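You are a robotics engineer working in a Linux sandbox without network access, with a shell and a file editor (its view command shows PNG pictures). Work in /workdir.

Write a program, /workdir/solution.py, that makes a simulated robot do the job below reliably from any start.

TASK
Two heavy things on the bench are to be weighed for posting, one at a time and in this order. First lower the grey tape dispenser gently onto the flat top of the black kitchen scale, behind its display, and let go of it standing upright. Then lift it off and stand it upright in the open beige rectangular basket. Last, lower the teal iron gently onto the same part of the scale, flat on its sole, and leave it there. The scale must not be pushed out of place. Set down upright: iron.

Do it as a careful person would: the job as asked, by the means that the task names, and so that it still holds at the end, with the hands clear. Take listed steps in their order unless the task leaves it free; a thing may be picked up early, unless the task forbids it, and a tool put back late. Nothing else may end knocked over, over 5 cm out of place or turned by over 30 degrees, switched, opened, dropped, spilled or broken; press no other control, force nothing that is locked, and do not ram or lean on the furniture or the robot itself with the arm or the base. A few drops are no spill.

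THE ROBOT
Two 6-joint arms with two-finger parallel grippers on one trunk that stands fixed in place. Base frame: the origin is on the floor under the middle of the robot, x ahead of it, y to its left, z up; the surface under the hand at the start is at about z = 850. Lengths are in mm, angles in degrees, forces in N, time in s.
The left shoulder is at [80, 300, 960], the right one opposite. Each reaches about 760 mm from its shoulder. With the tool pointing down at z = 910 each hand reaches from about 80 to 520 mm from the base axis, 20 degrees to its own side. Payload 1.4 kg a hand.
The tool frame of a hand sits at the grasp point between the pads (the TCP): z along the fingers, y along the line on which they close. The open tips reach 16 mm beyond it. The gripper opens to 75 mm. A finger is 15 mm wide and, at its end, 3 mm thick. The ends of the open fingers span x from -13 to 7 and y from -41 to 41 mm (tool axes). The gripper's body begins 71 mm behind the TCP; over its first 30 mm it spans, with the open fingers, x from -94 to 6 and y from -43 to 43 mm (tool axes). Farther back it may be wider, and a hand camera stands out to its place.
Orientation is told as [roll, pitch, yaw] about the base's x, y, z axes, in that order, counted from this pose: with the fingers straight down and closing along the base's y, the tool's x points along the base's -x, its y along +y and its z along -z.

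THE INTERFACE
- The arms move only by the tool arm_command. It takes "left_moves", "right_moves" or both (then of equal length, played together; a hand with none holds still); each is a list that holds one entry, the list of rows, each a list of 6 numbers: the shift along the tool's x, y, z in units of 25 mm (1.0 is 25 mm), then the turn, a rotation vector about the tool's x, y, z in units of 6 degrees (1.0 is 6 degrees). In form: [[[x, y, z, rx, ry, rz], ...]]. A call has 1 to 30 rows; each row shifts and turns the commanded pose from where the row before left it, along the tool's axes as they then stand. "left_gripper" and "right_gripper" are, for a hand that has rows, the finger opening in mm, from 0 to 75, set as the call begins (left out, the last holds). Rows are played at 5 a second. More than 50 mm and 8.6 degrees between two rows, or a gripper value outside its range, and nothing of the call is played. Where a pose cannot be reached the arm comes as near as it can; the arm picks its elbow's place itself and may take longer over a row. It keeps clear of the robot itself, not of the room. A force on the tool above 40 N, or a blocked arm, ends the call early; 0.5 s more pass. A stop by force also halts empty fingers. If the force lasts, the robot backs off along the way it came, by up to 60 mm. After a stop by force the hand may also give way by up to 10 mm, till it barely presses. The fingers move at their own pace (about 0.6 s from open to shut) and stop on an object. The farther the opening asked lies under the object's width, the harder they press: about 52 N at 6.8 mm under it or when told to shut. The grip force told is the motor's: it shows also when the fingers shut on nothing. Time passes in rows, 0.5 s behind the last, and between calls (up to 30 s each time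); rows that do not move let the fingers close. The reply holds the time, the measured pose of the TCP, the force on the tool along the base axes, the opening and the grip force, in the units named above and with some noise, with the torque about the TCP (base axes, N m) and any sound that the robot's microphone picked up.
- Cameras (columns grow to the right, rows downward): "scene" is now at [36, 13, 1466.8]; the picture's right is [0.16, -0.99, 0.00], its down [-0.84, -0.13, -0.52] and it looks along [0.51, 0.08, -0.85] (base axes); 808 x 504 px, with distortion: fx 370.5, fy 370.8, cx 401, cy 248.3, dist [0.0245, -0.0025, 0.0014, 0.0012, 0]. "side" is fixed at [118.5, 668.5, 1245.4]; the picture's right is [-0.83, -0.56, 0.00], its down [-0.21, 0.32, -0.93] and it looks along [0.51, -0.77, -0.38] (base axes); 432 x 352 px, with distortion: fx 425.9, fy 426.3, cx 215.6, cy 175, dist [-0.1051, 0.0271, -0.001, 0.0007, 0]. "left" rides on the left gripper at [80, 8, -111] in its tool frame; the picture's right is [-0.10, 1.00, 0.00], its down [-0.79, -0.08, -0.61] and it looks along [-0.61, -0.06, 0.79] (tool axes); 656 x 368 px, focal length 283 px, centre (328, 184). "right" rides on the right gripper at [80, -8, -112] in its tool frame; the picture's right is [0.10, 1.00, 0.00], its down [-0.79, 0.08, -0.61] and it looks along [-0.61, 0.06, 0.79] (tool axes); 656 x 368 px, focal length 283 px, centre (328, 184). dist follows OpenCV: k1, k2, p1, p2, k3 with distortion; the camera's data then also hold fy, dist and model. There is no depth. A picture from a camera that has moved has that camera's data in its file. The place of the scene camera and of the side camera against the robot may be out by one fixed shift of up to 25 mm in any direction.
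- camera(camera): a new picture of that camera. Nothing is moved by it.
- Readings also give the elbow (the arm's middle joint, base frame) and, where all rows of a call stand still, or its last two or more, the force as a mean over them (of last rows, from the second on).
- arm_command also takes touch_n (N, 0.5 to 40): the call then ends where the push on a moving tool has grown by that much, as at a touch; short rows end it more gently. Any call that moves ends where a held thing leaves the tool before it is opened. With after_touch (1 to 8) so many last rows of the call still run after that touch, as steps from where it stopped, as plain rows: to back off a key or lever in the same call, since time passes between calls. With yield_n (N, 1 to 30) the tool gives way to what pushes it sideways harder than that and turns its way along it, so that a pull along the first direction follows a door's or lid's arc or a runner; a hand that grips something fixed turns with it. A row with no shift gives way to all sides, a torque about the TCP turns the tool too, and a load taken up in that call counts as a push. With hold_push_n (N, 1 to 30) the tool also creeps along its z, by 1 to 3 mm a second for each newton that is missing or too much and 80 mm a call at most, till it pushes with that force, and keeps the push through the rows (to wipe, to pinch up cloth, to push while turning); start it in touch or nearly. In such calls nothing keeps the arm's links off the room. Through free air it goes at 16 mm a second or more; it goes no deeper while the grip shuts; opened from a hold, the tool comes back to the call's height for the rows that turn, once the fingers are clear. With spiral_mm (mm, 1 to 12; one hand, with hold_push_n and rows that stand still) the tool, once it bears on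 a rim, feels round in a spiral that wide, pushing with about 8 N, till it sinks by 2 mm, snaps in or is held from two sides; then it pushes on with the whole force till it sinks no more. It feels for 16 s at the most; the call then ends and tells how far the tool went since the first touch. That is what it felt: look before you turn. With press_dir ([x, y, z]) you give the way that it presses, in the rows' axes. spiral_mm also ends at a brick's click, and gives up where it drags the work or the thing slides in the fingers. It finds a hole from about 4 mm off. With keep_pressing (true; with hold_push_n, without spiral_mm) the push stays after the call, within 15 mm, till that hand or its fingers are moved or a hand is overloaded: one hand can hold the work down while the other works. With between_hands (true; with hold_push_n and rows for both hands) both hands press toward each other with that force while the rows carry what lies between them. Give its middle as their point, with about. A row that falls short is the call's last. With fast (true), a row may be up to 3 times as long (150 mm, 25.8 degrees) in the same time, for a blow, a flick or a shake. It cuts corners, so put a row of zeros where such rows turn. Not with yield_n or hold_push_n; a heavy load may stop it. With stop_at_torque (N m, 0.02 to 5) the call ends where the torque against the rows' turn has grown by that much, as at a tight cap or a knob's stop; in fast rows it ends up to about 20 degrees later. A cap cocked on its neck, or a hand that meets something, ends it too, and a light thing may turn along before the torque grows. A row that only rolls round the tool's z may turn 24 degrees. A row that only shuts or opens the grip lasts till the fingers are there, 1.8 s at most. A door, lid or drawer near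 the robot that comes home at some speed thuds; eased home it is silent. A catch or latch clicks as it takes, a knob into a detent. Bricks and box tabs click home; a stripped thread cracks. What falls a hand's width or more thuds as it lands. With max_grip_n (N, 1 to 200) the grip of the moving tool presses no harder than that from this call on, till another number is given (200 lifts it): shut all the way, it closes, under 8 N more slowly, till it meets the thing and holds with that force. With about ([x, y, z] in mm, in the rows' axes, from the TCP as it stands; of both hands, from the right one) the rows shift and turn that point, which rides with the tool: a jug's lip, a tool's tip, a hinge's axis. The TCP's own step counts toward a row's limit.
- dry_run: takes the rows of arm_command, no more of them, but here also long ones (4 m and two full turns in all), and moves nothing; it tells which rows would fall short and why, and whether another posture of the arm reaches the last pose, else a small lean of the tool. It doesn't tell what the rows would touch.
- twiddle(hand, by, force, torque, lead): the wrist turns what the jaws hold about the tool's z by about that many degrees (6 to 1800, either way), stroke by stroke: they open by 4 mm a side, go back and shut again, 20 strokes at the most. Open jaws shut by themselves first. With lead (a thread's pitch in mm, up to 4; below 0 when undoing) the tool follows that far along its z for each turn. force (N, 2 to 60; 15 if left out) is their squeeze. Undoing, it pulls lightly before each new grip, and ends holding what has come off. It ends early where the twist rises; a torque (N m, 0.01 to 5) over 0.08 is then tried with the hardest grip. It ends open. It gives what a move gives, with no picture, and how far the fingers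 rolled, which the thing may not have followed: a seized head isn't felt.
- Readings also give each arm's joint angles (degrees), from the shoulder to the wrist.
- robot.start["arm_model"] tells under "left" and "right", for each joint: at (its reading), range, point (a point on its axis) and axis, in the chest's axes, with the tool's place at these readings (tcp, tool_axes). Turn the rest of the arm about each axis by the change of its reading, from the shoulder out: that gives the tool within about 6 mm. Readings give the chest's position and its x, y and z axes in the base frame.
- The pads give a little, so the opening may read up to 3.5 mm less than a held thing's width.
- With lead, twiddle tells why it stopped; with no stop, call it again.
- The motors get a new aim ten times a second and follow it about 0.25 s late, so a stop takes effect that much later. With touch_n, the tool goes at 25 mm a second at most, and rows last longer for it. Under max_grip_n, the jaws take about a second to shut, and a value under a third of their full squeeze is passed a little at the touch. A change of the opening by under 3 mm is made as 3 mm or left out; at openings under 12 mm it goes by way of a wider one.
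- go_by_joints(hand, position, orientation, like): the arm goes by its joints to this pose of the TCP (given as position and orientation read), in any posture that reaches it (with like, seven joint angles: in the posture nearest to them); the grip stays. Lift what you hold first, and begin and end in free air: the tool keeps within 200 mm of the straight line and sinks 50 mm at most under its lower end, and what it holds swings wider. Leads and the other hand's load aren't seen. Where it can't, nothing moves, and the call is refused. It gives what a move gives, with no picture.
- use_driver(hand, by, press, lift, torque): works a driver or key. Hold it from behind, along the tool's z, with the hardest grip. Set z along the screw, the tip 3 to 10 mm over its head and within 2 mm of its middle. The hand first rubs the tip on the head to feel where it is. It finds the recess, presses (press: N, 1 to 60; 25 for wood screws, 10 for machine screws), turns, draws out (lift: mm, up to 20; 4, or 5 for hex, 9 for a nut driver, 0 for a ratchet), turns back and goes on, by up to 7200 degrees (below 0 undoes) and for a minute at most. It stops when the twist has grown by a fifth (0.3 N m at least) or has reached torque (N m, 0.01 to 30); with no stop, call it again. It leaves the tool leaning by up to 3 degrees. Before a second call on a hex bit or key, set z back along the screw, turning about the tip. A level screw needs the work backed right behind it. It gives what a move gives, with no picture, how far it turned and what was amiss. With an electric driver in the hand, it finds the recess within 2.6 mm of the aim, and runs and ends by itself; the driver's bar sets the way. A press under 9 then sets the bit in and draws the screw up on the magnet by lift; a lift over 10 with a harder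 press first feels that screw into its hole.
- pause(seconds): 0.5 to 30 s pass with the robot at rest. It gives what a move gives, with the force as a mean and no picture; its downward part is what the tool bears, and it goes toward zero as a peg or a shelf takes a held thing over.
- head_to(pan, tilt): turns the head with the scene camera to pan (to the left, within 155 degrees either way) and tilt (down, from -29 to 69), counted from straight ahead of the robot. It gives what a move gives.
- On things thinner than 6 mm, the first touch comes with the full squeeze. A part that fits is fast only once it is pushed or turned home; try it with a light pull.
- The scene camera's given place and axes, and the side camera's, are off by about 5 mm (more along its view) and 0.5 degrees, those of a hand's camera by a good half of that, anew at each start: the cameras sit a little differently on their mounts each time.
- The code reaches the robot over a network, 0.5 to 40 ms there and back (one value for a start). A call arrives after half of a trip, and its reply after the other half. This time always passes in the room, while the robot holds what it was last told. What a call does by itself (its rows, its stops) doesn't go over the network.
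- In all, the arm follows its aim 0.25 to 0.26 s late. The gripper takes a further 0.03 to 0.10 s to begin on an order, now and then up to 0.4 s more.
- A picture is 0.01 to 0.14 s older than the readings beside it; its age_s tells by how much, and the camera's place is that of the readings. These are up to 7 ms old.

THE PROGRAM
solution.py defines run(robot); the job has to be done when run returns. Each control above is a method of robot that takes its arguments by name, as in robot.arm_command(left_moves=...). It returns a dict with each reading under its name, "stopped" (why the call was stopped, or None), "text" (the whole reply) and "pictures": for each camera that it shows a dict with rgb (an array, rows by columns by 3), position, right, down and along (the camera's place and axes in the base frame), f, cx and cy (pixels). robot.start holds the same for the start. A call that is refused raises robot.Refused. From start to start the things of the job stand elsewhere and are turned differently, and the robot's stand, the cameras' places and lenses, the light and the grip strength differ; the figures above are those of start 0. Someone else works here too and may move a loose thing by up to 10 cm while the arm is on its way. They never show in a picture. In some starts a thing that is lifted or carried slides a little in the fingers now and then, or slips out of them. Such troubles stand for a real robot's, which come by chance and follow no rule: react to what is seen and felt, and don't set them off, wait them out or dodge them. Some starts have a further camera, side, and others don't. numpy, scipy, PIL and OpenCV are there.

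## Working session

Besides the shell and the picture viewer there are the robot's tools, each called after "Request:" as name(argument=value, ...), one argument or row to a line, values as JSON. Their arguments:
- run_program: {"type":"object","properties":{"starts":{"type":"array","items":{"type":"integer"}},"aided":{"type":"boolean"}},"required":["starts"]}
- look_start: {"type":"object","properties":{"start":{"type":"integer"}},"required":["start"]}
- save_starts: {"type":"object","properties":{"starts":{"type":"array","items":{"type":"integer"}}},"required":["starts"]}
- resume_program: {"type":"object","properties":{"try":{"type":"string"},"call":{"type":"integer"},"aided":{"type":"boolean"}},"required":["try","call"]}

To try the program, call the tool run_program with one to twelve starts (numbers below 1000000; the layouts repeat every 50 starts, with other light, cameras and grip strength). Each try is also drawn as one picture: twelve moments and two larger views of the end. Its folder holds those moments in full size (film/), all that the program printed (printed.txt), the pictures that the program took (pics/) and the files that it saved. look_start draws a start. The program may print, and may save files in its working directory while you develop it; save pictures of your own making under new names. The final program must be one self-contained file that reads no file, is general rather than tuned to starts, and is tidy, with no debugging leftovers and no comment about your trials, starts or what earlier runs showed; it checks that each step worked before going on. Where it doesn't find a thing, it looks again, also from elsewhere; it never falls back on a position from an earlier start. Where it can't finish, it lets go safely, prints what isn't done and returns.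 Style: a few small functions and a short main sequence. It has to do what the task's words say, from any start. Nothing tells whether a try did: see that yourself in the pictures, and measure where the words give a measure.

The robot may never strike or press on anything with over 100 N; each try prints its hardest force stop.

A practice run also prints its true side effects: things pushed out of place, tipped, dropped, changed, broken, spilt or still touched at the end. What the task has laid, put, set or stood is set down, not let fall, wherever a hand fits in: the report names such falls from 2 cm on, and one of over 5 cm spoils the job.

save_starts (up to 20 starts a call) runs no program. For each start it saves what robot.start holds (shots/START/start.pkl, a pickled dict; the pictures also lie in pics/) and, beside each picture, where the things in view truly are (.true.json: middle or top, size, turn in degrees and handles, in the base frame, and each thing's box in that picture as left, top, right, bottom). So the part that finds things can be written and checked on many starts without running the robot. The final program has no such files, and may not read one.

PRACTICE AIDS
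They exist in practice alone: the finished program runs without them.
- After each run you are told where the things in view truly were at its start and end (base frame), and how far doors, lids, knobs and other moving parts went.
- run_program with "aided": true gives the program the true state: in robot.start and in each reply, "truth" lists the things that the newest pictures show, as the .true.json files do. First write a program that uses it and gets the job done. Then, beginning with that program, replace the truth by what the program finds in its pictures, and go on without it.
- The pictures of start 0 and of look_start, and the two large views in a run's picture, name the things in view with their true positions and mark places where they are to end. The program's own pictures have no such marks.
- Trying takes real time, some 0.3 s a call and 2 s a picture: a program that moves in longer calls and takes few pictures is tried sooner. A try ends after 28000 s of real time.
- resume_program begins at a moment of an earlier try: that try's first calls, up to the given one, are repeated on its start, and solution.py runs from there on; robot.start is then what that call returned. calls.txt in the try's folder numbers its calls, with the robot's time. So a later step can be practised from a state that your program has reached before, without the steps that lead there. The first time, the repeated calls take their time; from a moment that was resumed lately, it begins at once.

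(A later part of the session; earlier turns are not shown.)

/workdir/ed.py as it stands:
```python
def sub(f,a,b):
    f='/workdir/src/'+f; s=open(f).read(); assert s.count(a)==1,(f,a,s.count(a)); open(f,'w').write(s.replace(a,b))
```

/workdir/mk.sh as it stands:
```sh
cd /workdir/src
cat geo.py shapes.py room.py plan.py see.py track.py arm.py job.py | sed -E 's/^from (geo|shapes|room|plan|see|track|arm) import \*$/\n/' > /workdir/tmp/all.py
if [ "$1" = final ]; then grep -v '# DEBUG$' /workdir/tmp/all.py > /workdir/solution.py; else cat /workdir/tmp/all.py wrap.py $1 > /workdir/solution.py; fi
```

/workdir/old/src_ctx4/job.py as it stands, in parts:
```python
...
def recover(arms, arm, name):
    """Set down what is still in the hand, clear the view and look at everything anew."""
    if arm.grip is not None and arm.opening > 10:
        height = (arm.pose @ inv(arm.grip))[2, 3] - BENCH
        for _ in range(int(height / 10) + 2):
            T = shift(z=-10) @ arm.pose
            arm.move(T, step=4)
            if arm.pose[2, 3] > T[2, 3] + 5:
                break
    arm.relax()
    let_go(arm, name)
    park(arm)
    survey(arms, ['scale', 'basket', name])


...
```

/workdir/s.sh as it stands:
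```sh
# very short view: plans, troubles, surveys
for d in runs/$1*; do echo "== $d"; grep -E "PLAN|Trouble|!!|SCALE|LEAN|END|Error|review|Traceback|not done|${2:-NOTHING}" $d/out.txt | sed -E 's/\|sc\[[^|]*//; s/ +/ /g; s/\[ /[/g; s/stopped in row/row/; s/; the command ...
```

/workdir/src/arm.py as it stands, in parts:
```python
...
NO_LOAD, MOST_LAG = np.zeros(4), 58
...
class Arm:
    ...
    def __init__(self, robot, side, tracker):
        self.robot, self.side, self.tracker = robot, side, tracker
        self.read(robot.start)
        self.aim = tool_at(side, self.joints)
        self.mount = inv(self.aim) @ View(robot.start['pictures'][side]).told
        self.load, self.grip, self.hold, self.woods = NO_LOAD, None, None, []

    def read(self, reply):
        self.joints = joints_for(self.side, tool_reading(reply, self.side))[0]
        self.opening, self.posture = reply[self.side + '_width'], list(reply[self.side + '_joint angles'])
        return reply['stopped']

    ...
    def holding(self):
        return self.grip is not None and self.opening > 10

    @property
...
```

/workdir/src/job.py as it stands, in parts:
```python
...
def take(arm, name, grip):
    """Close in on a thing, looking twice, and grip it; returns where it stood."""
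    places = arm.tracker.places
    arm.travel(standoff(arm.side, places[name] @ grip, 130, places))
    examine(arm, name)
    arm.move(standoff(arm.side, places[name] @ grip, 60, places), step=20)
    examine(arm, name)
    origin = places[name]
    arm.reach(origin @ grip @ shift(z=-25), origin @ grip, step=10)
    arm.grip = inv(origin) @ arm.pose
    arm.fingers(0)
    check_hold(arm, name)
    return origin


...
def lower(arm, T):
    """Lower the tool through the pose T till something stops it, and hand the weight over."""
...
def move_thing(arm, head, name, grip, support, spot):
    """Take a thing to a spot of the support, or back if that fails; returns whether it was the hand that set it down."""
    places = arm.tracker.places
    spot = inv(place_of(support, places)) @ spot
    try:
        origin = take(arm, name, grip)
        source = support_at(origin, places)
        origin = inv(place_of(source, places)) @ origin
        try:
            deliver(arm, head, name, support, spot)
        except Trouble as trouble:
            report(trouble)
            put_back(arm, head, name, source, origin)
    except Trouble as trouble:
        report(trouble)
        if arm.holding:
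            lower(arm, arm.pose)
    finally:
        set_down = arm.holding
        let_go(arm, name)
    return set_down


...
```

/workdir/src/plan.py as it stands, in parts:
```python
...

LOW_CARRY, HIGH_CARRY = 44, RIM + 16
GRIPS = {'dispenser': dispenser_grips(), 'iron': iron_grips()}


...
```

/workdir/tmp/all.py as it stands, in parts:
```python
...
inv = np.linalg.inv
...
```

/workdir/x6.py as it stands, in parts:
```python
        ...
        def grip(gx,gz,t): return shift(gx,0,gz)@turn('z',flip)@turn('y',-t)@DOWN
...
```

Request:
run_program(
  starts=[100,101,102,103,104,105,106,107,108,109],
  aided=true,
)

```text
start 100: the program ran to its end; ended at 250 s after 164 calls; force stops 0; side effects: none; picture: runs/041_start100/film.png
truly, at the start (base frame, mm): tape dispenser middle [423.0, 173.0, 886.0], turned 81.0 degrees; kitchen scale pan top [528.0, -50.0, 868.0], turned -90.0 degrees; scrap basket top [715.0, 171.0, 856.0], turned -174.0 degrees; iron middle [642.0, -385.0, 926.0], turned 78.0 degrees; felt square middle [492.0, 388.0, 851.0], its own corners [[400.0, 498.0, 851.0], [381.0, 302.0, 851.0], [578.0, 282.0, 852.0], [598.0, 478.0, 851.0]], 100% lying open; kitchen scale tare button middle [424.0, -105.0, 869.0], slid to -0.0 (shut 0.0, open 2.0); iron heat dial middle [645.0, -370.0, 929.0], turned to 0.0 degrees (shut 0.0, open 270.0); kitchen scale middle [510.0, -50.0, 859.0], turned -90.0 degrees; scrap basket middle [715.0, 171.0, 885.0], turned -174.0 degrees; linen square middle [765.0, 386.0, 851.0], its own corners [[656.0, 483.0, 852.0], [665.0, 288.0, 851.0], [862.0, 296.0, 853.0], [853.0, 490.0, 853.0]], 100% lying open; tailors chalk drawer middle [586.0, -3.0, 688.0], slid to 0.0 (shut 0.0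, open 382.0); foil board middle [220.0, -700.0, 852.0], turned -180.0 degrees
truly, at the end (base frame, mm): tape dispenser middle [714.0, 170.0, 892.0], turned -175.0 degrees; iron middle [535.0, -56.0, 944.0], turned 100.0 degrees; foil board middle [220.0, -700.0, 852.0], turned -180.0 degrees; embossing mill crank middle [100.0, -783.0, 1001.0], turned to 0.0 degrees (shut 0.0, open 1080.0); felt square middle [492.0, 388.0, 851.0], its own corners [[400.0, 498.0, 851.0], [381.0, 302.0, 851.0], [578.0, 282.0, 852.0], [598.0, 478.0, 851.0]], 100% lying open; embossing mill bed middle [200.0, -900.0, 885.0], slid to 0.0 (shut 0.0, open 200.0); embossing mill pattern roll middle [100.0, -900.0, 916.0], turned to 0.0 degrees (shut 0.0, open 360.0)
truly, parts that move: kitchen scale tare button slides from 0 (shut) to 2 (open) mm: -0 at the start, -0 to -0 on the way, -0 at the end; iron heat dial turns from 0 (shut) to 270 (open) degrees: 0 at the start, 0 to 0.6 on the way, 0 at the end; tailors chalk drawer slides from 0 (shut) to 382 (open) mm: 0 at the start, 0 to 0 on the way, 0 at the end; embossing mill bed slides from 0 (shut) to 200 (open) mm: 0 at the start, 0 to 0 on the way, 0 at the end; embossing mill crank turns from 0 (shut) to 1080 (open) degrees: 0 at the start, 0 to 0 on the way, 0 at the end; embossing mill pattern roll turns from 0 (shut) to 360 (open) degrees: 0 at the start, 0 to 0 on the way, 0 at the end; big beads drawer slides from 0 (shut) to 382 (open) mm: 0 at the start, 0 to 0 on the way, 0 at the end; drum carder drum turns from 0 (shut) to 360 (open) degrees: 0 at the start, 0 to 0 on the way, 0 at the end

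start 101: the program ran to its end; ended at 257 s after 178 calls; force stops 0; side effects: none; picture: runs/041_start101/film.png
truly, at the start (base frame, mm): tape dispenser middle [400.0, 183.0, 886.0], turned -159.0 degrees; kitchen scale pan top [528.0, -50.0, 868.0], turned -90.0 degrees; scrap basket top [794.0, 89.0, 856.0], turned 15.0 degrees; iron middle [475.0, -314.0, 926.0], turned 153.0 degrees; felt square middle [492.0, 388.0, 851.0], its own corners [[400.0, 498.0, 851.0], [381.0, 302.0, 851.0], [578.0, 282.0, 852.0], [598.0, 478.0, 851.0]], 100% lying open; iron heat dial middle [462.0, -307.0, 929.0], turned to 0.0 degrees (shut 0.0, open 270.0); kitchen scale tare button middle [424.0, -105.0, 869.0], slid to -0.0 (shut 0.0, open 2.0); foil board middle [220.0, -700.0, 852.0], turned -180.0 degrees; kitchen scale middle [510.0, -50.0, 859.0], turned -90.0 degrees; linen square middle [765.0, 386.0, 851.0], its own corners [[656.0, 483.0, 852.0], [665.0, 288.0, 851.0], [862.0, 296.0, 853.0], [853.0, 490.0, 853.0]], 100% lying open; tailors chalk drawer middle [586.0, -3.0, 688.0], slid to 0.0 (shut 0.0, open 382.0); drum carder crank middle [596.0, 670.0, 996.0], turned to 0.0 degrees (shut 0.0, open 360.0); scrap basket middle [794.0, 89.0, 885.0], turned 15.0 degrees
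truly, at the end (base frame, mm): tape dispenser middle [782.0, 94.0, 892.0], turned 164.0 degrees; kitchen scale pan top [528.0, -50.0, 868.0], turned -90.0 degrees; iron middle [524.0, -57.0, 944.0], turned -96.0 degrees; foil board middle [220.0, -700.0, 852.0], turned -180.0 degrees; embossing mill crank middle [100.0, -783.0, 1001.0], turned to 0.0 degrees (shut 0.0, open 1080.0); felt square middle [492.0, 388.0, 851.0], its own corners [[400.0, 498.0, 851.0], [381.0, 302.0, 851.0], [578.0, 282.0, 852.0], [598.0, 478.0, 851.0]], 100% lying open; drum carder crank middle [596.0, 670.0, 996.0], turned to 0.0 degrees (shut 0.0, open 360.0); embossing mill bed middle [200.0, -900.0, 885.0], slid to 0.0 (shut 0.0, open 200.0); embossing mill pattern roll middle [100.0, -900.0, 916.0], turned to 0.0 degrees (shut 0.0, open 360.0)
truly, parts that move: iron heat dial turns from 0 (shut) to 270 (open) degrees: 0 at the start, 0 to 0 on the way, 0 at the end; kitchen scale tare button slides from 0 (shut) to 2 (open) mm: -0 at the start, -0 to -0 on the way, -0 at the end; tailors chalk drawer slides from 0 (shut) to 382 (open) mm: 0 at the start, 0 to 0 on the way, 0 at the end; drum carder crank turns from 0 (shut) to 360 (open) degrees: 0 at the start, 0 to 0 on the way, 0 at the end; big beads drawer slides from 0 (shut) to 382 (open) mm: 0 at the start, 0 to 0 on the way, 0 at the end; embossing mill crank turns from 0 (shut) to 1080 (open) degrees: 0 at the start, 0 to 0 on the way, 0 at the end; embossing mill bed slides from 0 (shut) to 200 (open) mm: 0 at the start, 0 to 0 on the way, 0 at the end; embossing mill pattern roll turns from 0 (shut) to 360 (open) degrees: 0 at the start, 0 to 0 on the way, 0 at the end

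start 102: the program ran to its end; ended at 267 s after 175 calls; force stops 0; side effects: none; picture: runs/041_start102/film.png
truly, at the start (base frame, mm): tape dispenser middle [388.0, 248.0, 886.0], turned -46.0 degrees; kitchen scale pan top [478.0, 0.0, 868.0], turned -90.0 degrees; scrap basket top [717.0, 173.0, 856.0], turned -102.0 degrees; iron middle [640.0, -273.0, 926.0], turned -54.0 degrees; felt square middle [442.0, 438.0, 851.0], its own corners [[350.0, 548.0, 851.0], [331.0, 352.0, 851.0], [528.0, 332.0, 852.0], [548.0, 528.0, 851.0]], 100% lying open; kitchen scale tare button middle [374.0, -55.0, 869.0], slid to -0.0 (shut 0.0, open 2.0); iron heat dial middle [649.0, -285.0, 929.0], turned to 0.0 degrees (shut 0.0, open 270.0); drum carder crank middle [546.0, 720.0, 996.0], turned to 0.0 degrees (shut 0.0, open 360.0); kitchen scale middle [460.0, 0.0, 859.0], turned -90.0 degrees; drum carder drum middle [650.0, 720.0, 960.0], turned to 0.0 degrees (shut 0.0, open 360.0); linen square middle [715.0, 436.0, 851.0], its own corners [[606.0, 533.0, 852.0], [615.0, 338.0, 851.0], [812.0, 346.0, 853.0], [803.0, 540.0, 853.0]], 100% lying open; foil board middle [170.0, -650.0, 852.0], turned -180.0 degrees; tailors chalk drawer middle [536.0, 47.0, 688.0], slid to 0.0 (shut 0.0, open 382.0)
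truly, at the end (base frame, mm): tape dispenser middle [716.0, 158.0, 892.0], turned 168.0 degrees; kitchen scale pan top [478.0, 0.0, 868.0], turned -90.0 degrees; iron middle [481.0, 4.0, 944.0], turned 70.0 degrees; foil board middle [170.0, -650.0, 852.0], turned -180.0 degrees; felt square middle [442.0, 438.0, 851.0], its own corners [[350.0, 548.0, 851.0], [331.0, 352.0, 851.0], [528.0, 332.0, 852.0], [548.0, 528.0, 851.0]], 100% lying open; drum carder crank middle [546.0, 720.0, 996.0], turned to 0.0 degrees (shut 0.0, open 360.0); embossing mill bed middle [150.0, -850.0, 885.0], slid to 0.0 (shut 0.0, open 200.0); foil board middle [-70.0, -650.0, 852.0], turned -180.0 degrees; embossing mill pattern roll middle [50.0, -850.0, 916.0], turned to 0.0 degrees (shut 0.0, open 360.0)
truly, parts that move: kitchen scale tare button slides from 0 (shut) to 2 (open) mm: -0 at the start, -0 to -0 on the way, -0 at the end; iron heat dial turns from 0 (shut) to 270 (open) degrees: 0 at the start, 0 to 0 on the way, 0 at the end; drum carder crank turns from 0 (shut) to 360 (open) degrees: 0 at the start, 0 to 0 on the way, 0 at the end; drum carder drum turns from 0 (shut) to 360 (open) degrees: 0 at the start, 0 to 0 on the way, 0 at the end; tailors chalk drawer slides from 0 (shut) to 382 (open) mm: 0 at the start, 0 to 0 on the way, 0 at the end; embossing mill bed slides from 0 (shut) to 200 (open) mm: 0 at the start, 0 to 0 on the way, 0 at the end; big beads drawer slides from 0 (shut) to 382 (open) mm: 0 at the start, 0 to 0 on the way, 0 at the end; embossing mill pattern roll turns from 0 (shut) to 360 (open) degrees: 0 at the start, 0 to 0 on the way, 0 at the end

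start 103: the program ran to its end; ended at 332 s after 156 calls; force stops 1, the hardest at 42 N; side effects: none; picture: runs/041_start103/film.png
truly, at the start (base frame, mm): tape dispenser middle [352.0, 125.0, 886.0], turned -96.0 degrees; kitchen scale pan top [478.0, -50.0, 868.0], turned -90.0 degrees; scrap basket top [687.0, 166.0, 856.0], turned -13.0 degrees; iron middle [462.0, -304.0, 926.0], turned -140.0 degrees; felt square middle [442.0, 388.0, 851.0], its own corners [[350.0, 498.0, 851.0], [331.0, 302.0, 851.0], [528.0, 282.0, 852.0], [548.0, 478.0, 851.0]], 100% lying open; kitchen scale tare button middle [374.0, -105.0, 869.0], slid to -0.0 (shut 0.0, open 2.0); iron heat dial middle [450.0, -314.0, 929.0], turned to 0.0 degrees (shut 0.0, open 270.0); kitchen scale middle [460.0, -50.0, 859.0], turned -90.0 degrees; scrap basket middle [687.0, 166.0, 885.0], turned -13.0 degrees; tailors chalk drawer middle [536.0, -3.0, 688.0], slid to 0.0 (shut 0.0, open 382.0); linen square middle [715.0, 386.0, 851.0], its own corners [[606.0, 483.0, 852.0], [615.0, 288.0, 851.0], [812.0, 296.0, 853.0], [803.0, 490.0, 853.0]], 100% lying open; drum carder crank middle [546.0, 670.0, 996.0], turned to 0.0 degrees (shut 0.0, open 360.0)
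truly, at the end (base frame, mm): tape dispenser middle [683.0, 167.0, 892.0], turned -14.0 degrees; scrap basket top [687.0, 166.0, 856.0], turned -13.0 degrees; iron middle [477.0, -41.0, 944.0], turned -96.0 degrees; foil board middle [170.0, -700.0, 852.0], turned -180.0 degrees; felt square middle [442.0, 388.0, 851.0], its own corners [[350.0, 498.0, 851.0], [331.0, 302.0, 851.0], [528.0, 282.0, 852.0], [548.0, 478.0, 851.0]], 100% lying open; drum carder crank middle [546.0, 670.0, 996.0], turned to 0.0 degrees (shut 0.0, open 360.0); embossing mill bed middle [150.0, -900.0, 885.0], slid to 0.0 (shut 0.0, open 200.0); drum carder drum middle [650.0, 670.0, 960.0], turned to 0.0 degrees (shut 0.0, open 360.0)
truly, parts that move: kitchen scale tare button slides from 0 (shut) to 2 (open) mm: -0 at the start, -0 to -0 on the way, -0 at the end; iron heat dial turns from 0 (shut) to 270 (open) degrees: 0 at the start, 0 to 0 on the way, 0 at the end; tailors chalk drawer slides from 0 (shut) to 382 (open) mm: 0 at the start, 0 to 0 on the way, 0 at the end; drum carder crank turns from 0 (shut) to 360 (open) degrees: 0 at the start, 0 to 0 on the way, 0 at the end; drum carder drum turns from 0 (shut) to 360 (open) degrees: 0 at the start, 0 to 0 on the way, 0 at the end; embossing mill bed slides from 0 (shut) to 200 (open) mm: 0 at the start, 0 to 0 on the way, 0 at the end; embossing mill crank turns from 0 (shut) to 1080 (open) degrees: 0 at the start, 0 to 0 on the way, 0 at the end; big beads drawer slides from 0 (shut) to 382 (open) mm: 0 at the start, 0 to 0 on the way, 0 at the end

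start 104: the program ran to its end; ended at 270 s after 159 calls; force stops 0; side effects: none; picture: runs/041_start104/film.png
truly, at the start (base frame, mm): tape dispenser middle [373.0, 195.0, 886.0], turned -132.0 degrees; kitchen scale pan top [478.0, -50.0, 868.0], turned -90.0 degrees; scrap basket top [717.0, 124.0, 856.0], turned -148.0 degrees; iron middle [564.0, -334.0, 926.0], turned 75.0 degrees; felt square middle [442.0, 388.0, 851.0], its own corners [[350.0, 498.0, 851.0], [331.0, 302.0, 851.0], [528.0, 282.0, 852.0], [548.0, 478.0, 851.0]], 100% lying open; iron heat dial middle [568.0, -320.0, 929.0], turned to 0.0 degrees (shut 0.0, open 270.0); kitchen scale tare button middle [374.0, -105.0, 869.0], slid to -0.0 (shut 0.0, open 2.0); kitchen scale middle [460.0, -50.0, 859.0], turned -90.0 degrees; tailors chalk drawer middle [536.0, -3.0, 688.0], slid to 0.0 (shut 0.0, open 382.0); linen square middle [715.0, 386.0, 851.0], its own corners [[606.0, 483.0, 852.0], [615.0, 288.0, 851.0], [812.0, 296.0, 853.0], [803.0, 490.0, 853.0]], 100% lying open; scrap basket middle [717.0, 124.0, 885.0], turned -148.0 degrees
truly, at the end (base frame, mm): tape dispenser middle [720.0, 116.0, 892.0], turned -173.0 degrees; iron middle [479.0, -45.0, 944.0], turned 91.0 degrees; foil board middle [170.0, -700.0, 852.0], turned -180.0 degrees; felt square middle [442.0, 388.0, 851.0], its own corners [[350.0, 498.0, 851.0], [331.0, 302.0, 851.0], [528.0, 282.0, 852.0], [548.0, 478.0, 851.0]], 100% lying open; drum carder crank middle [546.0, 670.0, 996.0], turned to 0.0 degrees (shut 0.0, open 360.0); embossing mill bed middle [150.0, -900.0, 885.0], slid to 0.0 (shut 0.0, open 200.0); drum carder drum middle [650.0, 670.0, 960.0], turned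 to 0.0 degrees (shut 0.0, open 360.0)
truly, parts that move: iron heat dial turns from 0 (shut) to 270 (open) degrees: 0 at the start, 0 to 0 on the way, 0 at the end; kitchen scale tare button slides from 0 (shut) to 2 (open) mm: -0 at the start, -0 to -0 on the way, -0 at the end; tailors chalk drawer slides from 0 (shut) to 382 (open) mm: 0 at the start, 0 to 0 on the way, 0 at the end; drum carder drum turns from 0 (shut) to 360 (open) degrees: 0 at the start, 0 to 0 on the way, 0 at the end; embossing mill bed slides from 0 (shut) to 200 (open) mm: 0 at the start, 0 to 0 on the way, 0 at the end; drum carder crank turns from 0 (shut) to 360 (open) degrees: 0 at the start, 0 to 0 on the way, 0 at the end; big beads drawer slides from 0 (shut) to 382 (open) mm: 0 at the start, 0 to 0 on the way, 0 at the end

start 105: the program ran to its end; ended at 256 s after 146 calls; force stops 0; side effects: none; picture: runs/041_start105/film.png
truly, at the start (base frame, mm): tape dispenser middle [360.0, 115.0, 886.0], turned 84.0 degrees; kitchen scale pan top [478.0, -100.0, 868.0], turned -90.0 degrees; scrap basket top [675.0, 92.0, 856.0], turned -88.0 degrees; iron middle [593.0, -438.0, 926.0], turned -14.0 degrees; felt square middle [442.0, 338.0, 851.0], its own corners [[350.0, 448.0, 851.0], [331.0, 252.0, 851.0], [528.0, 232.0, 852.0], [548.0, 428.0, 851.0]], 100% lying open; kitchen scale tare button middle [374.0, -155.0, 869.0], slid to -0.0 (shut 0.0, open 2.0); kitchen scale middle [460.0, -100.0, 859.0], turned -90.0 degrees; iron heat dial middle [608.0, -442.0, 929.0], turned to 0.0 degrees (shut 0.0, open 270.0); linen square middle [715.0, 336.0, 851.0], its own corners [[606.0, 433.0, 852.0], [615.0, 238.0, 851.0], [812.0, 246.0, 853.0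], [803.0, 440.0, 853.0]], 100% lying open; tailors chalk drawer middle [536.0, -53.0, 688.0], slid to 0.0 (shut 0.0, open 382.0); scrap basket middle [675.0, 92.0, 885.0], turned -88.0 degrees; drum carder crank middle [546.0, 620.0, 996.0], turned to 0.0 degrees (shut 0.0, open 360.0); drum carder drum middle [650.0, 620.0, 960.0], turned to 0.0 degrees (shut 0.0, open 360.0)
truly, at the end (base frame, mm): tape dispenser middle [682.0, 94.0, 892.0], turned 117.0 degrees; scrap basket top [675.0, 92.0, 856.0], turned -88.0 degrees; iron middle [478.0, -106.0, 944.0], turned 85.0 degrees; drum carder crank middle [546.0, 620.0, 996.0], turned to 0.0 degrees (shut 0.0, open 360.0); foil board middle [170.0, -750.0, 852.0], turned -180.0 degrees; felt square middle [442.0, 338.0, 851.0], its own corners [[350.0, 448.0, 851.0], [331.0, 252.0, 851.0], [528.0, 232.0, 852.0], [548.0, 428.0, 851.0]], 100% lying open; kitchen scale tare button middle [374.0, -155.0, 869.0], slid to -0.0 (shut 0.0, open 2.0); wool feed board middle [470.0, 820.0, 862.0], turned -90.0 degrees; drum carder drum middle [650.0, 620.0, 960.0], turned to 0.0 degrees (shut 0.0, open 360.0)
truly, parts that move: kitchen scale tare button slides from 0 (shut) to 2 (open) mm: -0 at the start, -0 to -0 on the way, -0 at the end; iron heat dial turns from 0 (shut) to 270 (open) degrees: 0 at the start, 0 to 0 on the way, 0 at the end; tailors chalk drawer slides from 0 (shut) to 382 (open) mm: 0 at the start, 0 to 0 on the way, 0 at the end; drum carder crank turns from 0 (shut) to 360 (open) degrees: 0 at the start, 0 to 0 on the way, 0 at the end; drum carder drum turns from 0 (shut) to 360 (open) degrees: 0 at the start, 0 to 0 on the way, 0 at the end; embossing mill crank turns from 0 (shut) to 1080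 (open) degrees: 0 at the start, 0 to 0 on the way, 0 at the end; big beads drawer slides from 0 (shut) to 382 (open) mm: 0 at the start, 0 to 0 on the way, 0 at the end

start 106: the program ran to its end; ended at 261 s after 173 calls; force stops 0; side effects: none; picture: runs/041_start106/film.png
truly, at the start (base frame, mm): tape dispenser middle [383.0, 255.0, 886.0], turned 136.0 degrees; kitchen scale pan top [478.0, 0.0, 868.0], turned -90.0 degrees; scrap basket top [769.0, 171.0, 856.0], turned 105.0 degrees; iron middle [620.0, -230.0, 926.0], turned 2.0 degrees; felt square middle [442.0, 438.0, 851.0], its own corners [[350.0, 548.0, 851.0], [331.0, 352.0, 851.0], [528.0, 332.0, 852.0], [548.0, 528.0, 851.0]], 100% lying open; kitchen scale tare button middle [374.0, -55.0, 869.0], slid to -0.0 (shut 0.0, open 2.0); iron heat dial middle [635.0, -230.0, 929.0], turned to 0.0 degrees (shut 0.0, open 270.0); linen square middle [715.0, 436.0, 851.0], its own corners [[606.0, 533.0, 852.0], [615.0, 338.0, 851.0], [812.0, 346.0, 853.0], [803.0, 540.0, 853.0]], 100% lying open; scrap basket middle [769.0, 171.0, 885.0], turned 105.0 degrees; kitchen scale middle [460.0, 0.0, 859.0], turned -90.0 degrees; tailors chalk drawer middle [536.0, 47.0, 688.0], slid to 0.0 (shut 0.0, open 382.0); drum carder crank middle [546.0, 720.0, 996.0], turned to 0.0 degrees (shut 0.0, open 360.0); big beads drawer middle [536.0, 47.0, 510.0], slid to 0.0 (shut 0.0, open 382.0)
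truly, at the end (base frame, mm): tape dispenser middle [771.0, 173.0, 892.0], turned 141.0 degrees; kitchen scale pan top [478.0, 0.0, 868.0], turned -90.0 degrees; scrap basket top [769.0, 171.0, 856.0], turned 104.0 degrees; iron middle [478.0, 6.0, 944.0], turned 89.0 degrees; foil board middle [170.0, -650.0, 852.0], turned -180.0 degrees; felt square middle [442.0, 438.0, 851.0], its own corners [[350.0, 548.0, 851.0], [331.0, 352.0, 851.0], [528.0, 332.0, 852.0], [548.0, 528.0, 851.0]], 100% lying open; drum carder crank middle [546.0, 720.0, 996.0], turned to 0.0 degrees (shut 0.0, open 360.0); embossing mill bed middle [150.0, -850.0, 885.0], slid to 0.0 (shut 0.0, open 200.0); foil board middle [-70.0, -650.0, 852.0], turned -180.0 degrees; embossing mill pattern roll middle [50.0, -850.0, 916.0], turned to 0.0 degrees (shut 0.0, open 360.0)
truly, parts that move: kitchen scale tare button slides from 0 (shut) to 2 (open) mm: -0 at the start, -0 to -0 on the way, -0 at the end; iron heat dial turns from 0 (shut) to 270 (open) degrees: 0 at the start, 0 to 0 on the way, 0 at the end; tailors chalk drawer slides from 0 (shut) to 382 (open) mm: 0 at the start, 0 to 0 on the way, 0 at the end; drum carder crank turns from 0 (shut) to 360 (open) degrees: 0 at the start, 0 to 0 on the way, 0 at the end; big beads drawer slides from 0 (shut) to 382 (open) mm: 0 at the start, 0 to 0 on the way, 0 at the end; embossing mill bed slides from 0 (shut) to 200 (open) mm: 0 at the start, 0 to 0 on the way, 0 at the end; embossing mill crank turns from 0 (shut) to 1080 (open) degrees: 0 at the start, 0 to 0 on the way, 0 at the end; embossing mill pattern roll turns from 0 (shut) to 360 (open) degrees: 0 at the start, 0 to 0 on the way, 0 at the end

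start 107: the program ran to its end; ended at 241 s after 154 calls; force stops 0; side effects: none; picture: runs/041_start107/film.png
truly, at the start (base frame, mm): tape dispenser middle [368.0, 162.0, 886.0], turned 1.0 degrees; kitchen scale pan top [478.0, 0.0, 868.0], turned -90.0 degrees; scrap basket top [758.0, 173.0, 856.0], turned -135.0 degrees; iron middle [363.0, -259.0, 926.0], turned -75.0 degrees; iron heat dial middle [367.0, -273.0, 929.0], turned to 0.0 degrees (shut 0.0, open 270.0); felt square middle [442.0, 438.0, 851.0], its own corners [[350.0, 548.0, 851.0], [331.0, 352.0, 851.0], [528.0, 332.0, 852.0], [548.0, 528.0, 851.0]], 100% lying open; kitchen scale tare button middle [374.0, -55.0, 869.0], slid to -0.0 (shut 0.0, open 2.0); kitchen scale middle [460.0, 0.0, 859.0], turned -90.0 degrees; linen square middle [715.0, 436.0, 851.0], its own corners [[606.0, 533.0, 852.0], [615.0, 338.0, 851.0], [812.0, 346.0, 853.0], [803.0, 540.0, 853.0]], 100% lying open; tailors chalk drawer middle [536.0, 47.0, 688.0], slid to 0.0 (shut 0.0, open 382.0); scrap basket middle [758.0, 173.0, 885.0], turned -135.0 degrees
truly, at the end (base frame, mm): tape dispenser middle [753.0, 165.0, 892.0], turned -166.0 degrees; iron middle [486.0, 6.0, 944.0], turned -76.0 degrees; foil board middle [170.0, -650.0, 852.0], turned -180.0 degrees; felt square middle [442.0, 438.0, 851.0], its own corners [[350.0, 548.0, 851.0], [331.0, 352.0, 851.0], [528.0, 332.0, 852.0], [548.0, 528.0, 851.0]], 100% lying open; drum carder crank middle [546.0, 720.0, 996.0], turned to 0.0 degrees (shut 0.0, open 360.0); embossing mill bed middle [150.0, -850.0, 885.0], slid to 0.0 (shut 0.0, open 200.0); embossing mill pattern roll middle [50.0, -850.0, 916.0], turned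 to 0.0 degrees (shut 0.0, open 360.0)
truly, parts that move: iron heat dial turns from 0 (shut) to 270 (open) degrees: 0 at the start, 0 to 0 on the way, 0 at the end; kitchen scale tare button slides from 0 (shut) to 2 (open) mm: -0 at the start, -0 to -0 on the way, -0 at the end; tailors chalk drawer slides from 0 (shut) to 382 (open) mm: 0 at the start, 0 to 0 on the way, 0 at the end; embossing mill bed slides from 0 (shut) to 200 (open) mm: 0 at the start, 0 to 0 on the way, 0 at the end; drum carder crank turns from 0 (shut) to 360 (open) degrees: 0 at the start, 0 to 0 on the way, 0 at the end; big beads drawer slides from 0 (shut) to 382 (open) mm: 0 at the start, 0 to 0 on the way, 0 at the end; embossing mill crank turns from 0 (shut) to 1080 (open) degrees: 0 at the start, 0 to 0 on the way, 0 at the end; embossing mill pattern roll turns from 0 (shut) to 360 (open) degrees: 0 at the start, 0 to 0 on the way, 0 at the end

start 108: the program ran to its end; ended at 250 s after 144 calls; force stops 0; side effects: none; picture: runs/041_start108/film.png
truly, at the start (base frame, mm): tape dispenser middle [435.0, 243.0, 886.0], turned 132.0 degrees; kitchen scale pan top [478.0, 0.0, 868.0], turned -90.0 degrees; scrap basket top [710.0, 120.0, 856.0], turned 113.0 degrees; iron middle [542.0, -292.0, 926.0], turned 146.0 degrees; felt square middle [442.0, 438.0, 851.0], its own corners [[350.0, 548.0, 851.0], [331.0, 352.0, 851.0], [528.0, 332.0, 852.0], [548.0, 528.0, 851.0]], 100% lying open; iron heat dial middle [530.0, -284.0, 929.0], turned to 0.0 degrees (shut 0.0, open 270.0); kitchen scale tare button middle [374.0, -55.0, 869.0], slid to -0.0 (shut 0.0, open 2.0); kitchen scale middle [460.0, 0.0, 859.0], turned -90.0 degrees; foil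 board middle [170.0, -650.0, 852.0], turned -180.0 degrees; tailors chalk drawer middle [536.0, 47.0, 688.0], slid to 0.0 (shut 0.0, open 382.0); linen square middle [715.0, 436.0, 851.0], its own corners [[606.0, 533.0, 852.0], [615.0, 338.0, 851.0], [812.0, 346.0, 853.0], [803.0, 540.0, 853.0]], 100% lying open; scrap basket middle [710.0, 120.0, 885.0], turned 113.0 degrees
truly, at the end (base frame, mm): tape dispenser middle [721.0, 124.0, 892.0], turned 125.0 degrees; kitchen scale pan top [478.0, 0.0, 868.0], turned -90.0 degrees; scrap basket top [710.0, 120.0, 856.0], turned 113.0 degrees; iron middle [468.0, -15.0, 944.0], turned -94.0 degrees; foil board middle [170.0, -650.0, 852.0], turned -180.0 degrees; embossing mill crank middle [50.0, -733.0, 1001.0], turned to 0.0 degrees (shut 0.0, open 1080.0); felt square middle [442.0, 438.0, 851.0], its own corners [[350.0, 548.0, 851.0], [331.0, 352.0, 851.0], [528.0, 332.0, 852.0], [548.0, 528.0, 851.0]], 100% lying open; drum carder crank middle [546.0, 720.0, 996.0], turned to 0.0 degrees (shut 0.0, open 360.0); embossing mill bed middle [150.0, -850.0, 885.0], slid to 0.0 (shut 0.0, open 200.0); embossing mill pattern roll middle [50.0, -850.0, 916.0], turned to 0.0 degrees (shut 0.0, open 360.0)
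truly, parts that move: iron heat dial turns from 0 (shut) to 270 (open) degrees: 0 at the start, 0 to 0 on the way, 0 at the end; kitchen scale tare button slides from 0 (shut) to 2 (open) mm: -0 at the start, -0 to -0 on the way, -0 at the end; tailors chalk drawer slides from 0 (shut) to 382 (open) mm: 0 at the start, 0 to 0 on the way, 0 at the end; drum carder crank turns from 0 (shut) to 360 (open) degrees: 0 at the start, 0 to 0 on the way, 0 at the end; embossing mill crank turns from 0 (shut) to 1080 (open) degrees: 0 at the start, 0 to 0 on the way, 0 at the end; embossing mill bed slides from 0 (shut) to 200 (open) mm: 0 at the start, 0 to 0 on the way, 0 at the end; embossing mill pattern roll turns from 0 (shut) to 360 (open) degrees: 0 at the start, 0 to 0 on the way, 0 at the end; big beads drawer slides from 0 (shut) to 382 (open) mm: 0 at the start, 0 to 0 on the way, 0 at the end

start 109: the program ran to its end; ended at 298 s after 170 calls; force stops 0; side effects: none; picture: runs/041_start109/film.png
truly, at the start (base frame, mm): tape dispenser middle [376.0, 120.0, 886.0], turned 73.0 degrees; kitchen scale pan top [478.0, -100.0, 868.0], turned -90.0 degrees; scrap basket top [727.0, 112.0, 856.0], turned 166.0 degrees; iron middle [469.0, -377.0, 926.0], turned -93.0 degrees; felt square middle [442.0, 338.0, 851.0], its own corners [[350.0, 448.0, 851.0], [331.0, 252.0, 851.0], [528.0, 232.0, 852.0], [548.0, 428.0, 851.0]], 100% lying open; kitchen scale tare button middle [374.0, -155.0, 869.0], slid to -0.0 (shut 0.0, open 2.0); iron heat dial middle [468.0, -392.0, 929.0], turned to 0.0 degrees (shut 0.0, open 270.0); kitchen scale middle [460.0, -100.0, 859.0], turned -90.0 degrees; linen square middle [715.0, 336.0,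 851.0], its own corners [[606.0, 433.0, 852.0], [615.0, 238.0, 851.0], [812.0, 246.0, 853.0], [803.0, 440.0, 853.0]], 100% lying open; drum carder crank middle [546.0, 620.0, 996.0], turned to 0.0 degrees (shut 0.0, open 360.0); scrap basket middle [727.0, 112.0, 885.0], turned 166.0 degrees; tailors chalk drawer middle [536.0, -53.0, 688.0], slid to 0.0 (shut 0.0, open 382.0)
truly, at the end (base frame, mm): tape dispenser middle [734.0, 106.0, 892.0], turned 165.0 degrees; kitchen scale pan top [478.0, -100.0, 868.0], turned -90.0 degrees; iron middle [476.0, -96.0, 944.0], turned -85.0 degrees; drum carder crank middle [546.0, 620.0, 996.0], turned to 0.0 degrees (shut 0.0, open 360.0); felt square middle [442.0, 338.0, 851.0], its own corners [[350.0, 448.0, 851.0], [331.0, 252.0, 851.0], [528.0, 232.0, 852.0], [548.0, 428.0, 851.0]], 100% lying open; foil board middle [170.0, -750.0, 852.0], turned -180.0 degrees; embossing mill crank middle [50.0, -833.0, 1001.0], turned to 0.0 degrees (shut 0.0, open 1080.0); drum carder drum middle [650.0, 620.0, 960.0], turned to 0.0 degrees (shut 0.0, open 360.0); kitchen scale tare button middle [374.0, -155.0, 869.0], slid to -0.0 (shut 0.0, open 2.0)
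truly, parts that move: kitchen scale tare button slides from 0 (shut) to 2 (open) mm: -0 at the start, -0 to -0 on the way, -0 at the end; iron heat dial turns from 0 (shut) to 270 (open) degrees: 0 at the start, 0 to 0 on the way, 0 at the end; drum carder crank turns from 0 (shut) to 360 (open) degrees: 0 at the start, 0 to 0 on the way, 0 at the end; tailors chalk drawer slides from 0 (shut) to 382 (open) mm: 0 at the start, 0 to 0 on the way, 0 at the end; embossing mill crank turns from 0 (shut) to 1080 (open) degrees: 0 at the start, 0 to 0 on the way, 0 at the end; drum carder drum turns from 0 (shut) to 360 (open) degrees: 0 at the start, 0 to 0 on the way, 0 at the end; big beads drawer slides from 0 (shut) to 382 (open) mm: 0 at the start, 0 to 0 on the way, 0 at the end
```

```bash
cd /workdir && sh s.sh 041 | grep -v "^PLAN left D \['\|^PLAN right"
```

```text
== runs/041_start100
 review ('D', np.float64(0.64), np.float64(0.64), np.False_, array([0., 0]))
 review ('D', np.float64(0.69), np.float64(0.69), np.False_, array([0., 0]))
 review ('D', np.float64(0.5), np.float64(0.5), np.False_, array([0., 0]))
END 250.4
== runs/041_start101
 review ('iron', np.float64(0.68), np.float64(0.68), np.False_, array([0., 0]))
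END 257.2
== runs/041_start102
 review ('iron', np.float64(0.64), np.float64(0.64), np.False_, array([0., 0]))
END 267.0
== runs/041_start103
 review ('D', np.float64(-0.18), np.float64(-0.18), np.False_, array([0., 0]))
Trouble: the D is not where it was.
 !! 84.6 row 9 (left hand): the held thing left the tool
Trouble: row 9 (left hand): the held thing left the tool
 !! 99.3 stopped (left hand): the force on the tool passed its limit at 42 N (the readings are from after the stop)
Trouble: stopped (left hand): the force on the tool passed its limit at 42 N (the readings are from after the stop)
END 332.2
== runs/041_start104
 review ('iron', np.float64(-0.01), np.float64(0.06), np.False_, array([89., 11]))
Trouble: the iron is not where it was.
END 270.2
== runs/041_start105
 review ('iron', np.float64(0.68), np.float64(0.68), np.False_, array([0., 0]))
 review ('iron', np.float64(0.64), np.float64(0.67), np.False_, array([15., 3]))
END 256.3
== runs/041_start106
 review ('iron', np.float64(0.5), np.float64(0.5), np.False_, array([0., 0]))
 review ('iron', np.float64(0.4), np.float64(0.4), np.False_, array([0., 0]))
END 260.7
== runs/041_start107
END 240.7
== runs/041_start108
 review ('iron', np.float64(0.54), np.float64(0.54), np.False_, array([0., 0]))
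END 249.5
== runs/041_start109
 review ('iron', np.float64(-0.26), np.float64(-0.05), np.False_, array([64., 8]))
Trouble: the iron is not where it was.
END 298.2
```

```bash
cd /workdir && sed -n '1,32p' runs/041_start103/out.txt | sed -E 's/\|sc\[[^|]*//; s/\|ba\[[^|S]*//; s/ +/ /g; s/\[ /[/g' | cut -c1-170; cat runs/041_start103/printed.txt | head
```

```text
 8 19.1 survey |ir[7 -16 0]1 |di[8 -10 0]1
PLAN left dispenser ['scale', 'basket'] 0.43 [2. 0. 22.] 40 spot [18. 0.] -90
 review ('dispenser', np.float64(-0.18), np.float64(-0.18), np.False_, array([0., 0.]))
 11 37.8 examine dispenser m0.03 n233 x 0.7 d[-2.5 -2.2 1.4] |di[-76 -36 0]-5 z850 t0
Trouble: the dispenser is not where it was.
 12 40.0 relaxed off[0. 0. 0.] [0. -0. -0.]
 19 56.7 survey |ir[4 -12 0]1 |di[5 -6 0]0
PLAN left dispenser ['scale', 'basket'] 0.42 [2. 0. 22.] 40 spot [18. 0.] -90
 22 69.3 examine dispenser m0.75 n229 x 1.4 d[-3.7 0.4 2. ] |di[2 -8 0]0 z850 t0
 24 72.8 examine dispenser m0.64 n318 x 0.5 d[-1.3 0. 0.5] |di[1 -8 0]-0 z850 t0
 28 80.3 held dispenser m0.92 n445 x 0.0 d[0. 0. 0.] w58 grip[1.7 0.6 20.9] rot[-0. -0. -0.] seen ir0.6 |di[0 -8 -1]-0 z850 t0
 !! 84.6 stopped in row 9 (left hand): the held thing left the tool; the commanded pose is now the measured one []
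Trouble: stopped in row 9 (left hand): the held thing left the tool; the commanded pose is now the measured one.
 32 85.3 held dispenser m0.24 n445 x 0.0 d[5.5 2.5 12. ] w19 grip[1.7 0.6 20.9] rot[-0. 0. -0.] seen ba0.8 |di[1 -10 62]1 z850 t1
 35 89.3 held dispenser m0.23 n445 x 0.0 d[5.5 3.5 13. ] w19 grip[1.7 0.6 20.9] rot[0. 0. 0.] seen ba0.9 |di[2 -11 62]1 z850 t2
 36 91.8 over off[3.1 -3.7 14.9] [-1.3 -1.8 -0.4]
 37 91.8 held dispenser m0.26 n445 x 0.0 d[6. 4. 13.5] w19 grip[1.7 0.6 20.9] rot[0. -0. 0.] seen ba0.8 |di[2 -9 62]1 z850 t1
 !! 99.3 stopped (left hand): the force on the tool passed its limit at 42 N (the readings are from after the stop); the commanded pose is now the measured one []
Trouble: stopped (left hand): the force on the tool passed its limit at 42 N (the readings are from after the stop); the commanded pose is now the measured one.
 42 102.2 touch off[-0. -1.1 -0.8] [-0. -0.3 -0.1]
 43 104.7 borne off[-0.4 -0.7 -2.1] [-0.1 -0.2 -0.2]
 44 105.8 relaxed off[0. 0. 0.] [-0. 0. -0.]
 52 124.3 survey |ir[0 -13 0]1 |di[2 -8 0]0
PLAN left dispenser ['scale', 'basket'] 0.42 [2. 0. 22.] 40 spot [18. -0.] -90
 55 137.2 examine dispenser m0.78 n239 x 0.3 d[-0.4 0.4 0.8] |di[1 -9 0]0 z850 t0
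 57 140.7 examine dispenser m0.68 n314 x 0.2 d[-0.7 -0.1 0. ] |di[1 -9 0]0 z850 t0
 62 150.2 held dispenser m0.92 n440 x 0.0 d[0. 0. 0.] w58 grip[2.1 0.4 22.9] rot[0. 0. -0.] seen sc0.4 ir0.5 |di[-1 -7 -1]0 z850 t0
 65 155.0 held dispenser m0.78 n440 x 0.0 d[0. 0. 0.] w58 grip[2.1 0.4 22.9] rot[0. -0. 0.] seen sc0.9 ir0.5 |di[0 -6 -1]0 z895 t0
 66 159.7 over off[1.3 -0.4 0.7] [-0.2 -0. -0.3]
 67 159.7 held dispenser m0.69 n440 x 0.0 d[0. 0. 0.] w58 grip[2.1 0.4 22.9] rot[0. 0. -0.] seen sc0.9 ir0.4 |di[-1 -9 0]-1 z896 t1
 69 164.3 near off[-0.2 0.2 0.4] [0.2 -0.2 0.2]
 70 167.0 touch off[2. -0.1 1.1] [-0.5 -0.8 0. ]
```

View /workdir/runs/041_start103/film.png

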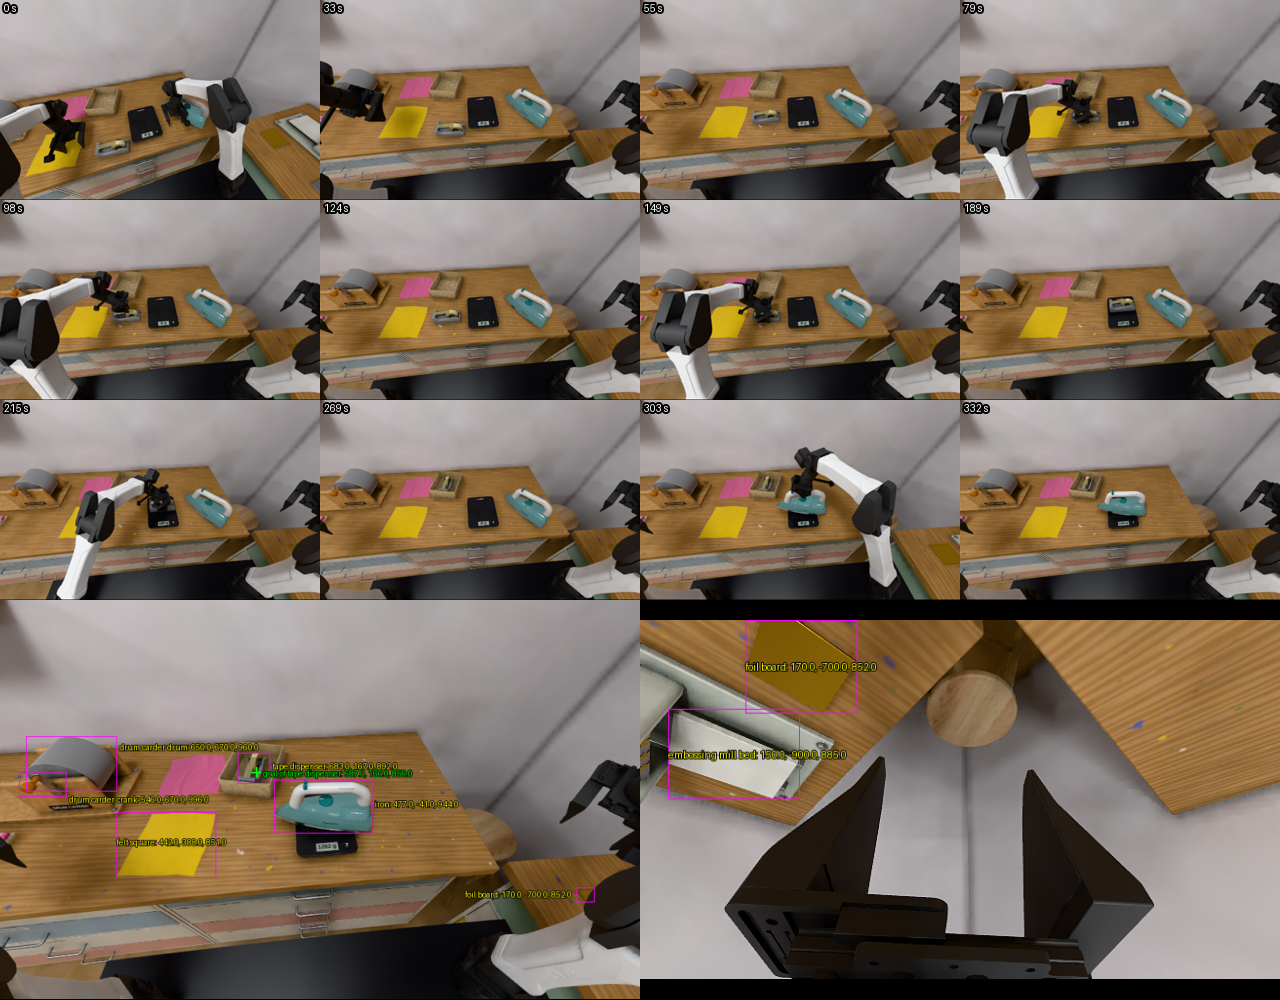

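```bash
cd /workdir && cat runs/03[3-9]*/out.txt runs/04*/out.txt | grep -E "held (iron|dispenser)" | sed -E 's/.*held (iron|dispenser).* w([0-9]+) grip\[ *([-0-9.]+) +[-0-9.]+ +([-0-9.]+).*/\1 \2 \4/' | awk '{z=int($3/15)*15; print $1, $2, z}' | sort | uniq -c | sort -k2,2 -k3n
```

```text
      3 dispenser 19 15
    111 dispenser 19 60
      1 dispenser 58 45
      2 dispenser 58 60
     29 dispenser 58 30
    237 dispenser 58 15
      3 iron 28 105
     27 iron 28 120
     24 iron 29 105
     43 iron 29 120
      3 iron 32 120
```

```bash
cd /workdir && cat ed.py && cp -r src old/src_ctx9a && python - <<'E'
from ed import sub
sub('src/plan.py', '''LOW_CARRY, HIGH_CARRY''', '''def width_at(name, grip):
    """How wide the thing is between the pads: the iron's handle, the roll of tape or the dispenser's body."""
    return 30 if name == 'iron' else 19 if grip[2, 3] > 55 else 57


LOW_CARRY, HIGH_CARRY''') if False else None
s=open('src/plan.py').read()
s=s.replace('''

LOW_CARRY, HIGH_CARRY = 44''','''

def width_at(name, grip):
    """How wide the thing is between the pads: the iron's handle, the roll of tape or the dispenser's body."""
    return 30 if name == 'iron' else 19 if grip[2, 3] > 55 else 57


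LOW_CARRY, HIGH_CARRY = 44''',1)
open('src/plan.py','w').write(s)
s=open('src/arm.py').read()
s=s.replace("self.load, self.grip, self.hold, self.woods = NO_LOAD, None, None, []","self.load, self.grip, self.width, self.hold, self.woods = NO_LOAD, None, None, None, []")
s=s.replace('''        return self.grip is not None and self.opening > 10
''','''        """Whether the fingers are shut on the part that they were meant to grip."""
        return self.grip is not None and abs(self.opening - self.width) < 7
''')
open('src/arm.py','w').write(s)
s=open('src/job.py').read()
s=s.replace("    arm.grip = inv(origin) @ arm.pose\n","    arm.grip, arm.width = inv(origin) @ arm.pose, width_at(name, grip)\n")
s=s.replace('''        if arm.holding:
            lower(arm, arm.pose)
''','''        if arm.grip is not None and arm.opening > 10:
            lower(arm, arm.pose)
''')
open('src/job.py','w').write(s)
E
sh mk.sh; diff -r src old/src_ctx9a | grep -v pyc
```

```text
def sub(f,a,b):
    f='/workdir/src/'+f; s=open(f).read(); assert s.count(a)==1,(f,a,s.count(a)); open(f,'w').write(s.replace(a,b))
diff -r src/arm.py old/src_ctx9a/arm.py
38c38
<         self.load, self.grip, self.width, self.hold, self.woods = NO_LOAD, None, None, None, []
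---
>         self.load, self.grip, self.hold, self.woods = NO_LOAD, None, None, []
47,48c47
<         """Whether the fingers are shut on the part that they were meant to grip."""
<         return self.grip is not None and abs(self.opening - self.width) < 7
---
>         return self.grip is not None and self.opening > 10
diff -r src/job.py old/src_ctx9a/job.py
65c65
<     arm.grip, arm.width = inv(origin) @ arm.pose, width_at(name, grip)
---
>     arm.grip = inv(origin) @ arm.pose
177c177
<         if arm.grip is not None and arm.opening > 10:
---
>         if arm.holding:
diff -r src/plan.py old/src_ctx9a/plan.py
22,26d21
< def width_at(name, grip):
<     """How wide the thing is between the pads: the iron's handle, the roll of tape or the dispenser's body."""
<     return 30 if name == 'iron' else 19 if grip[2, 3] > 55 else 57
< 
< 
```

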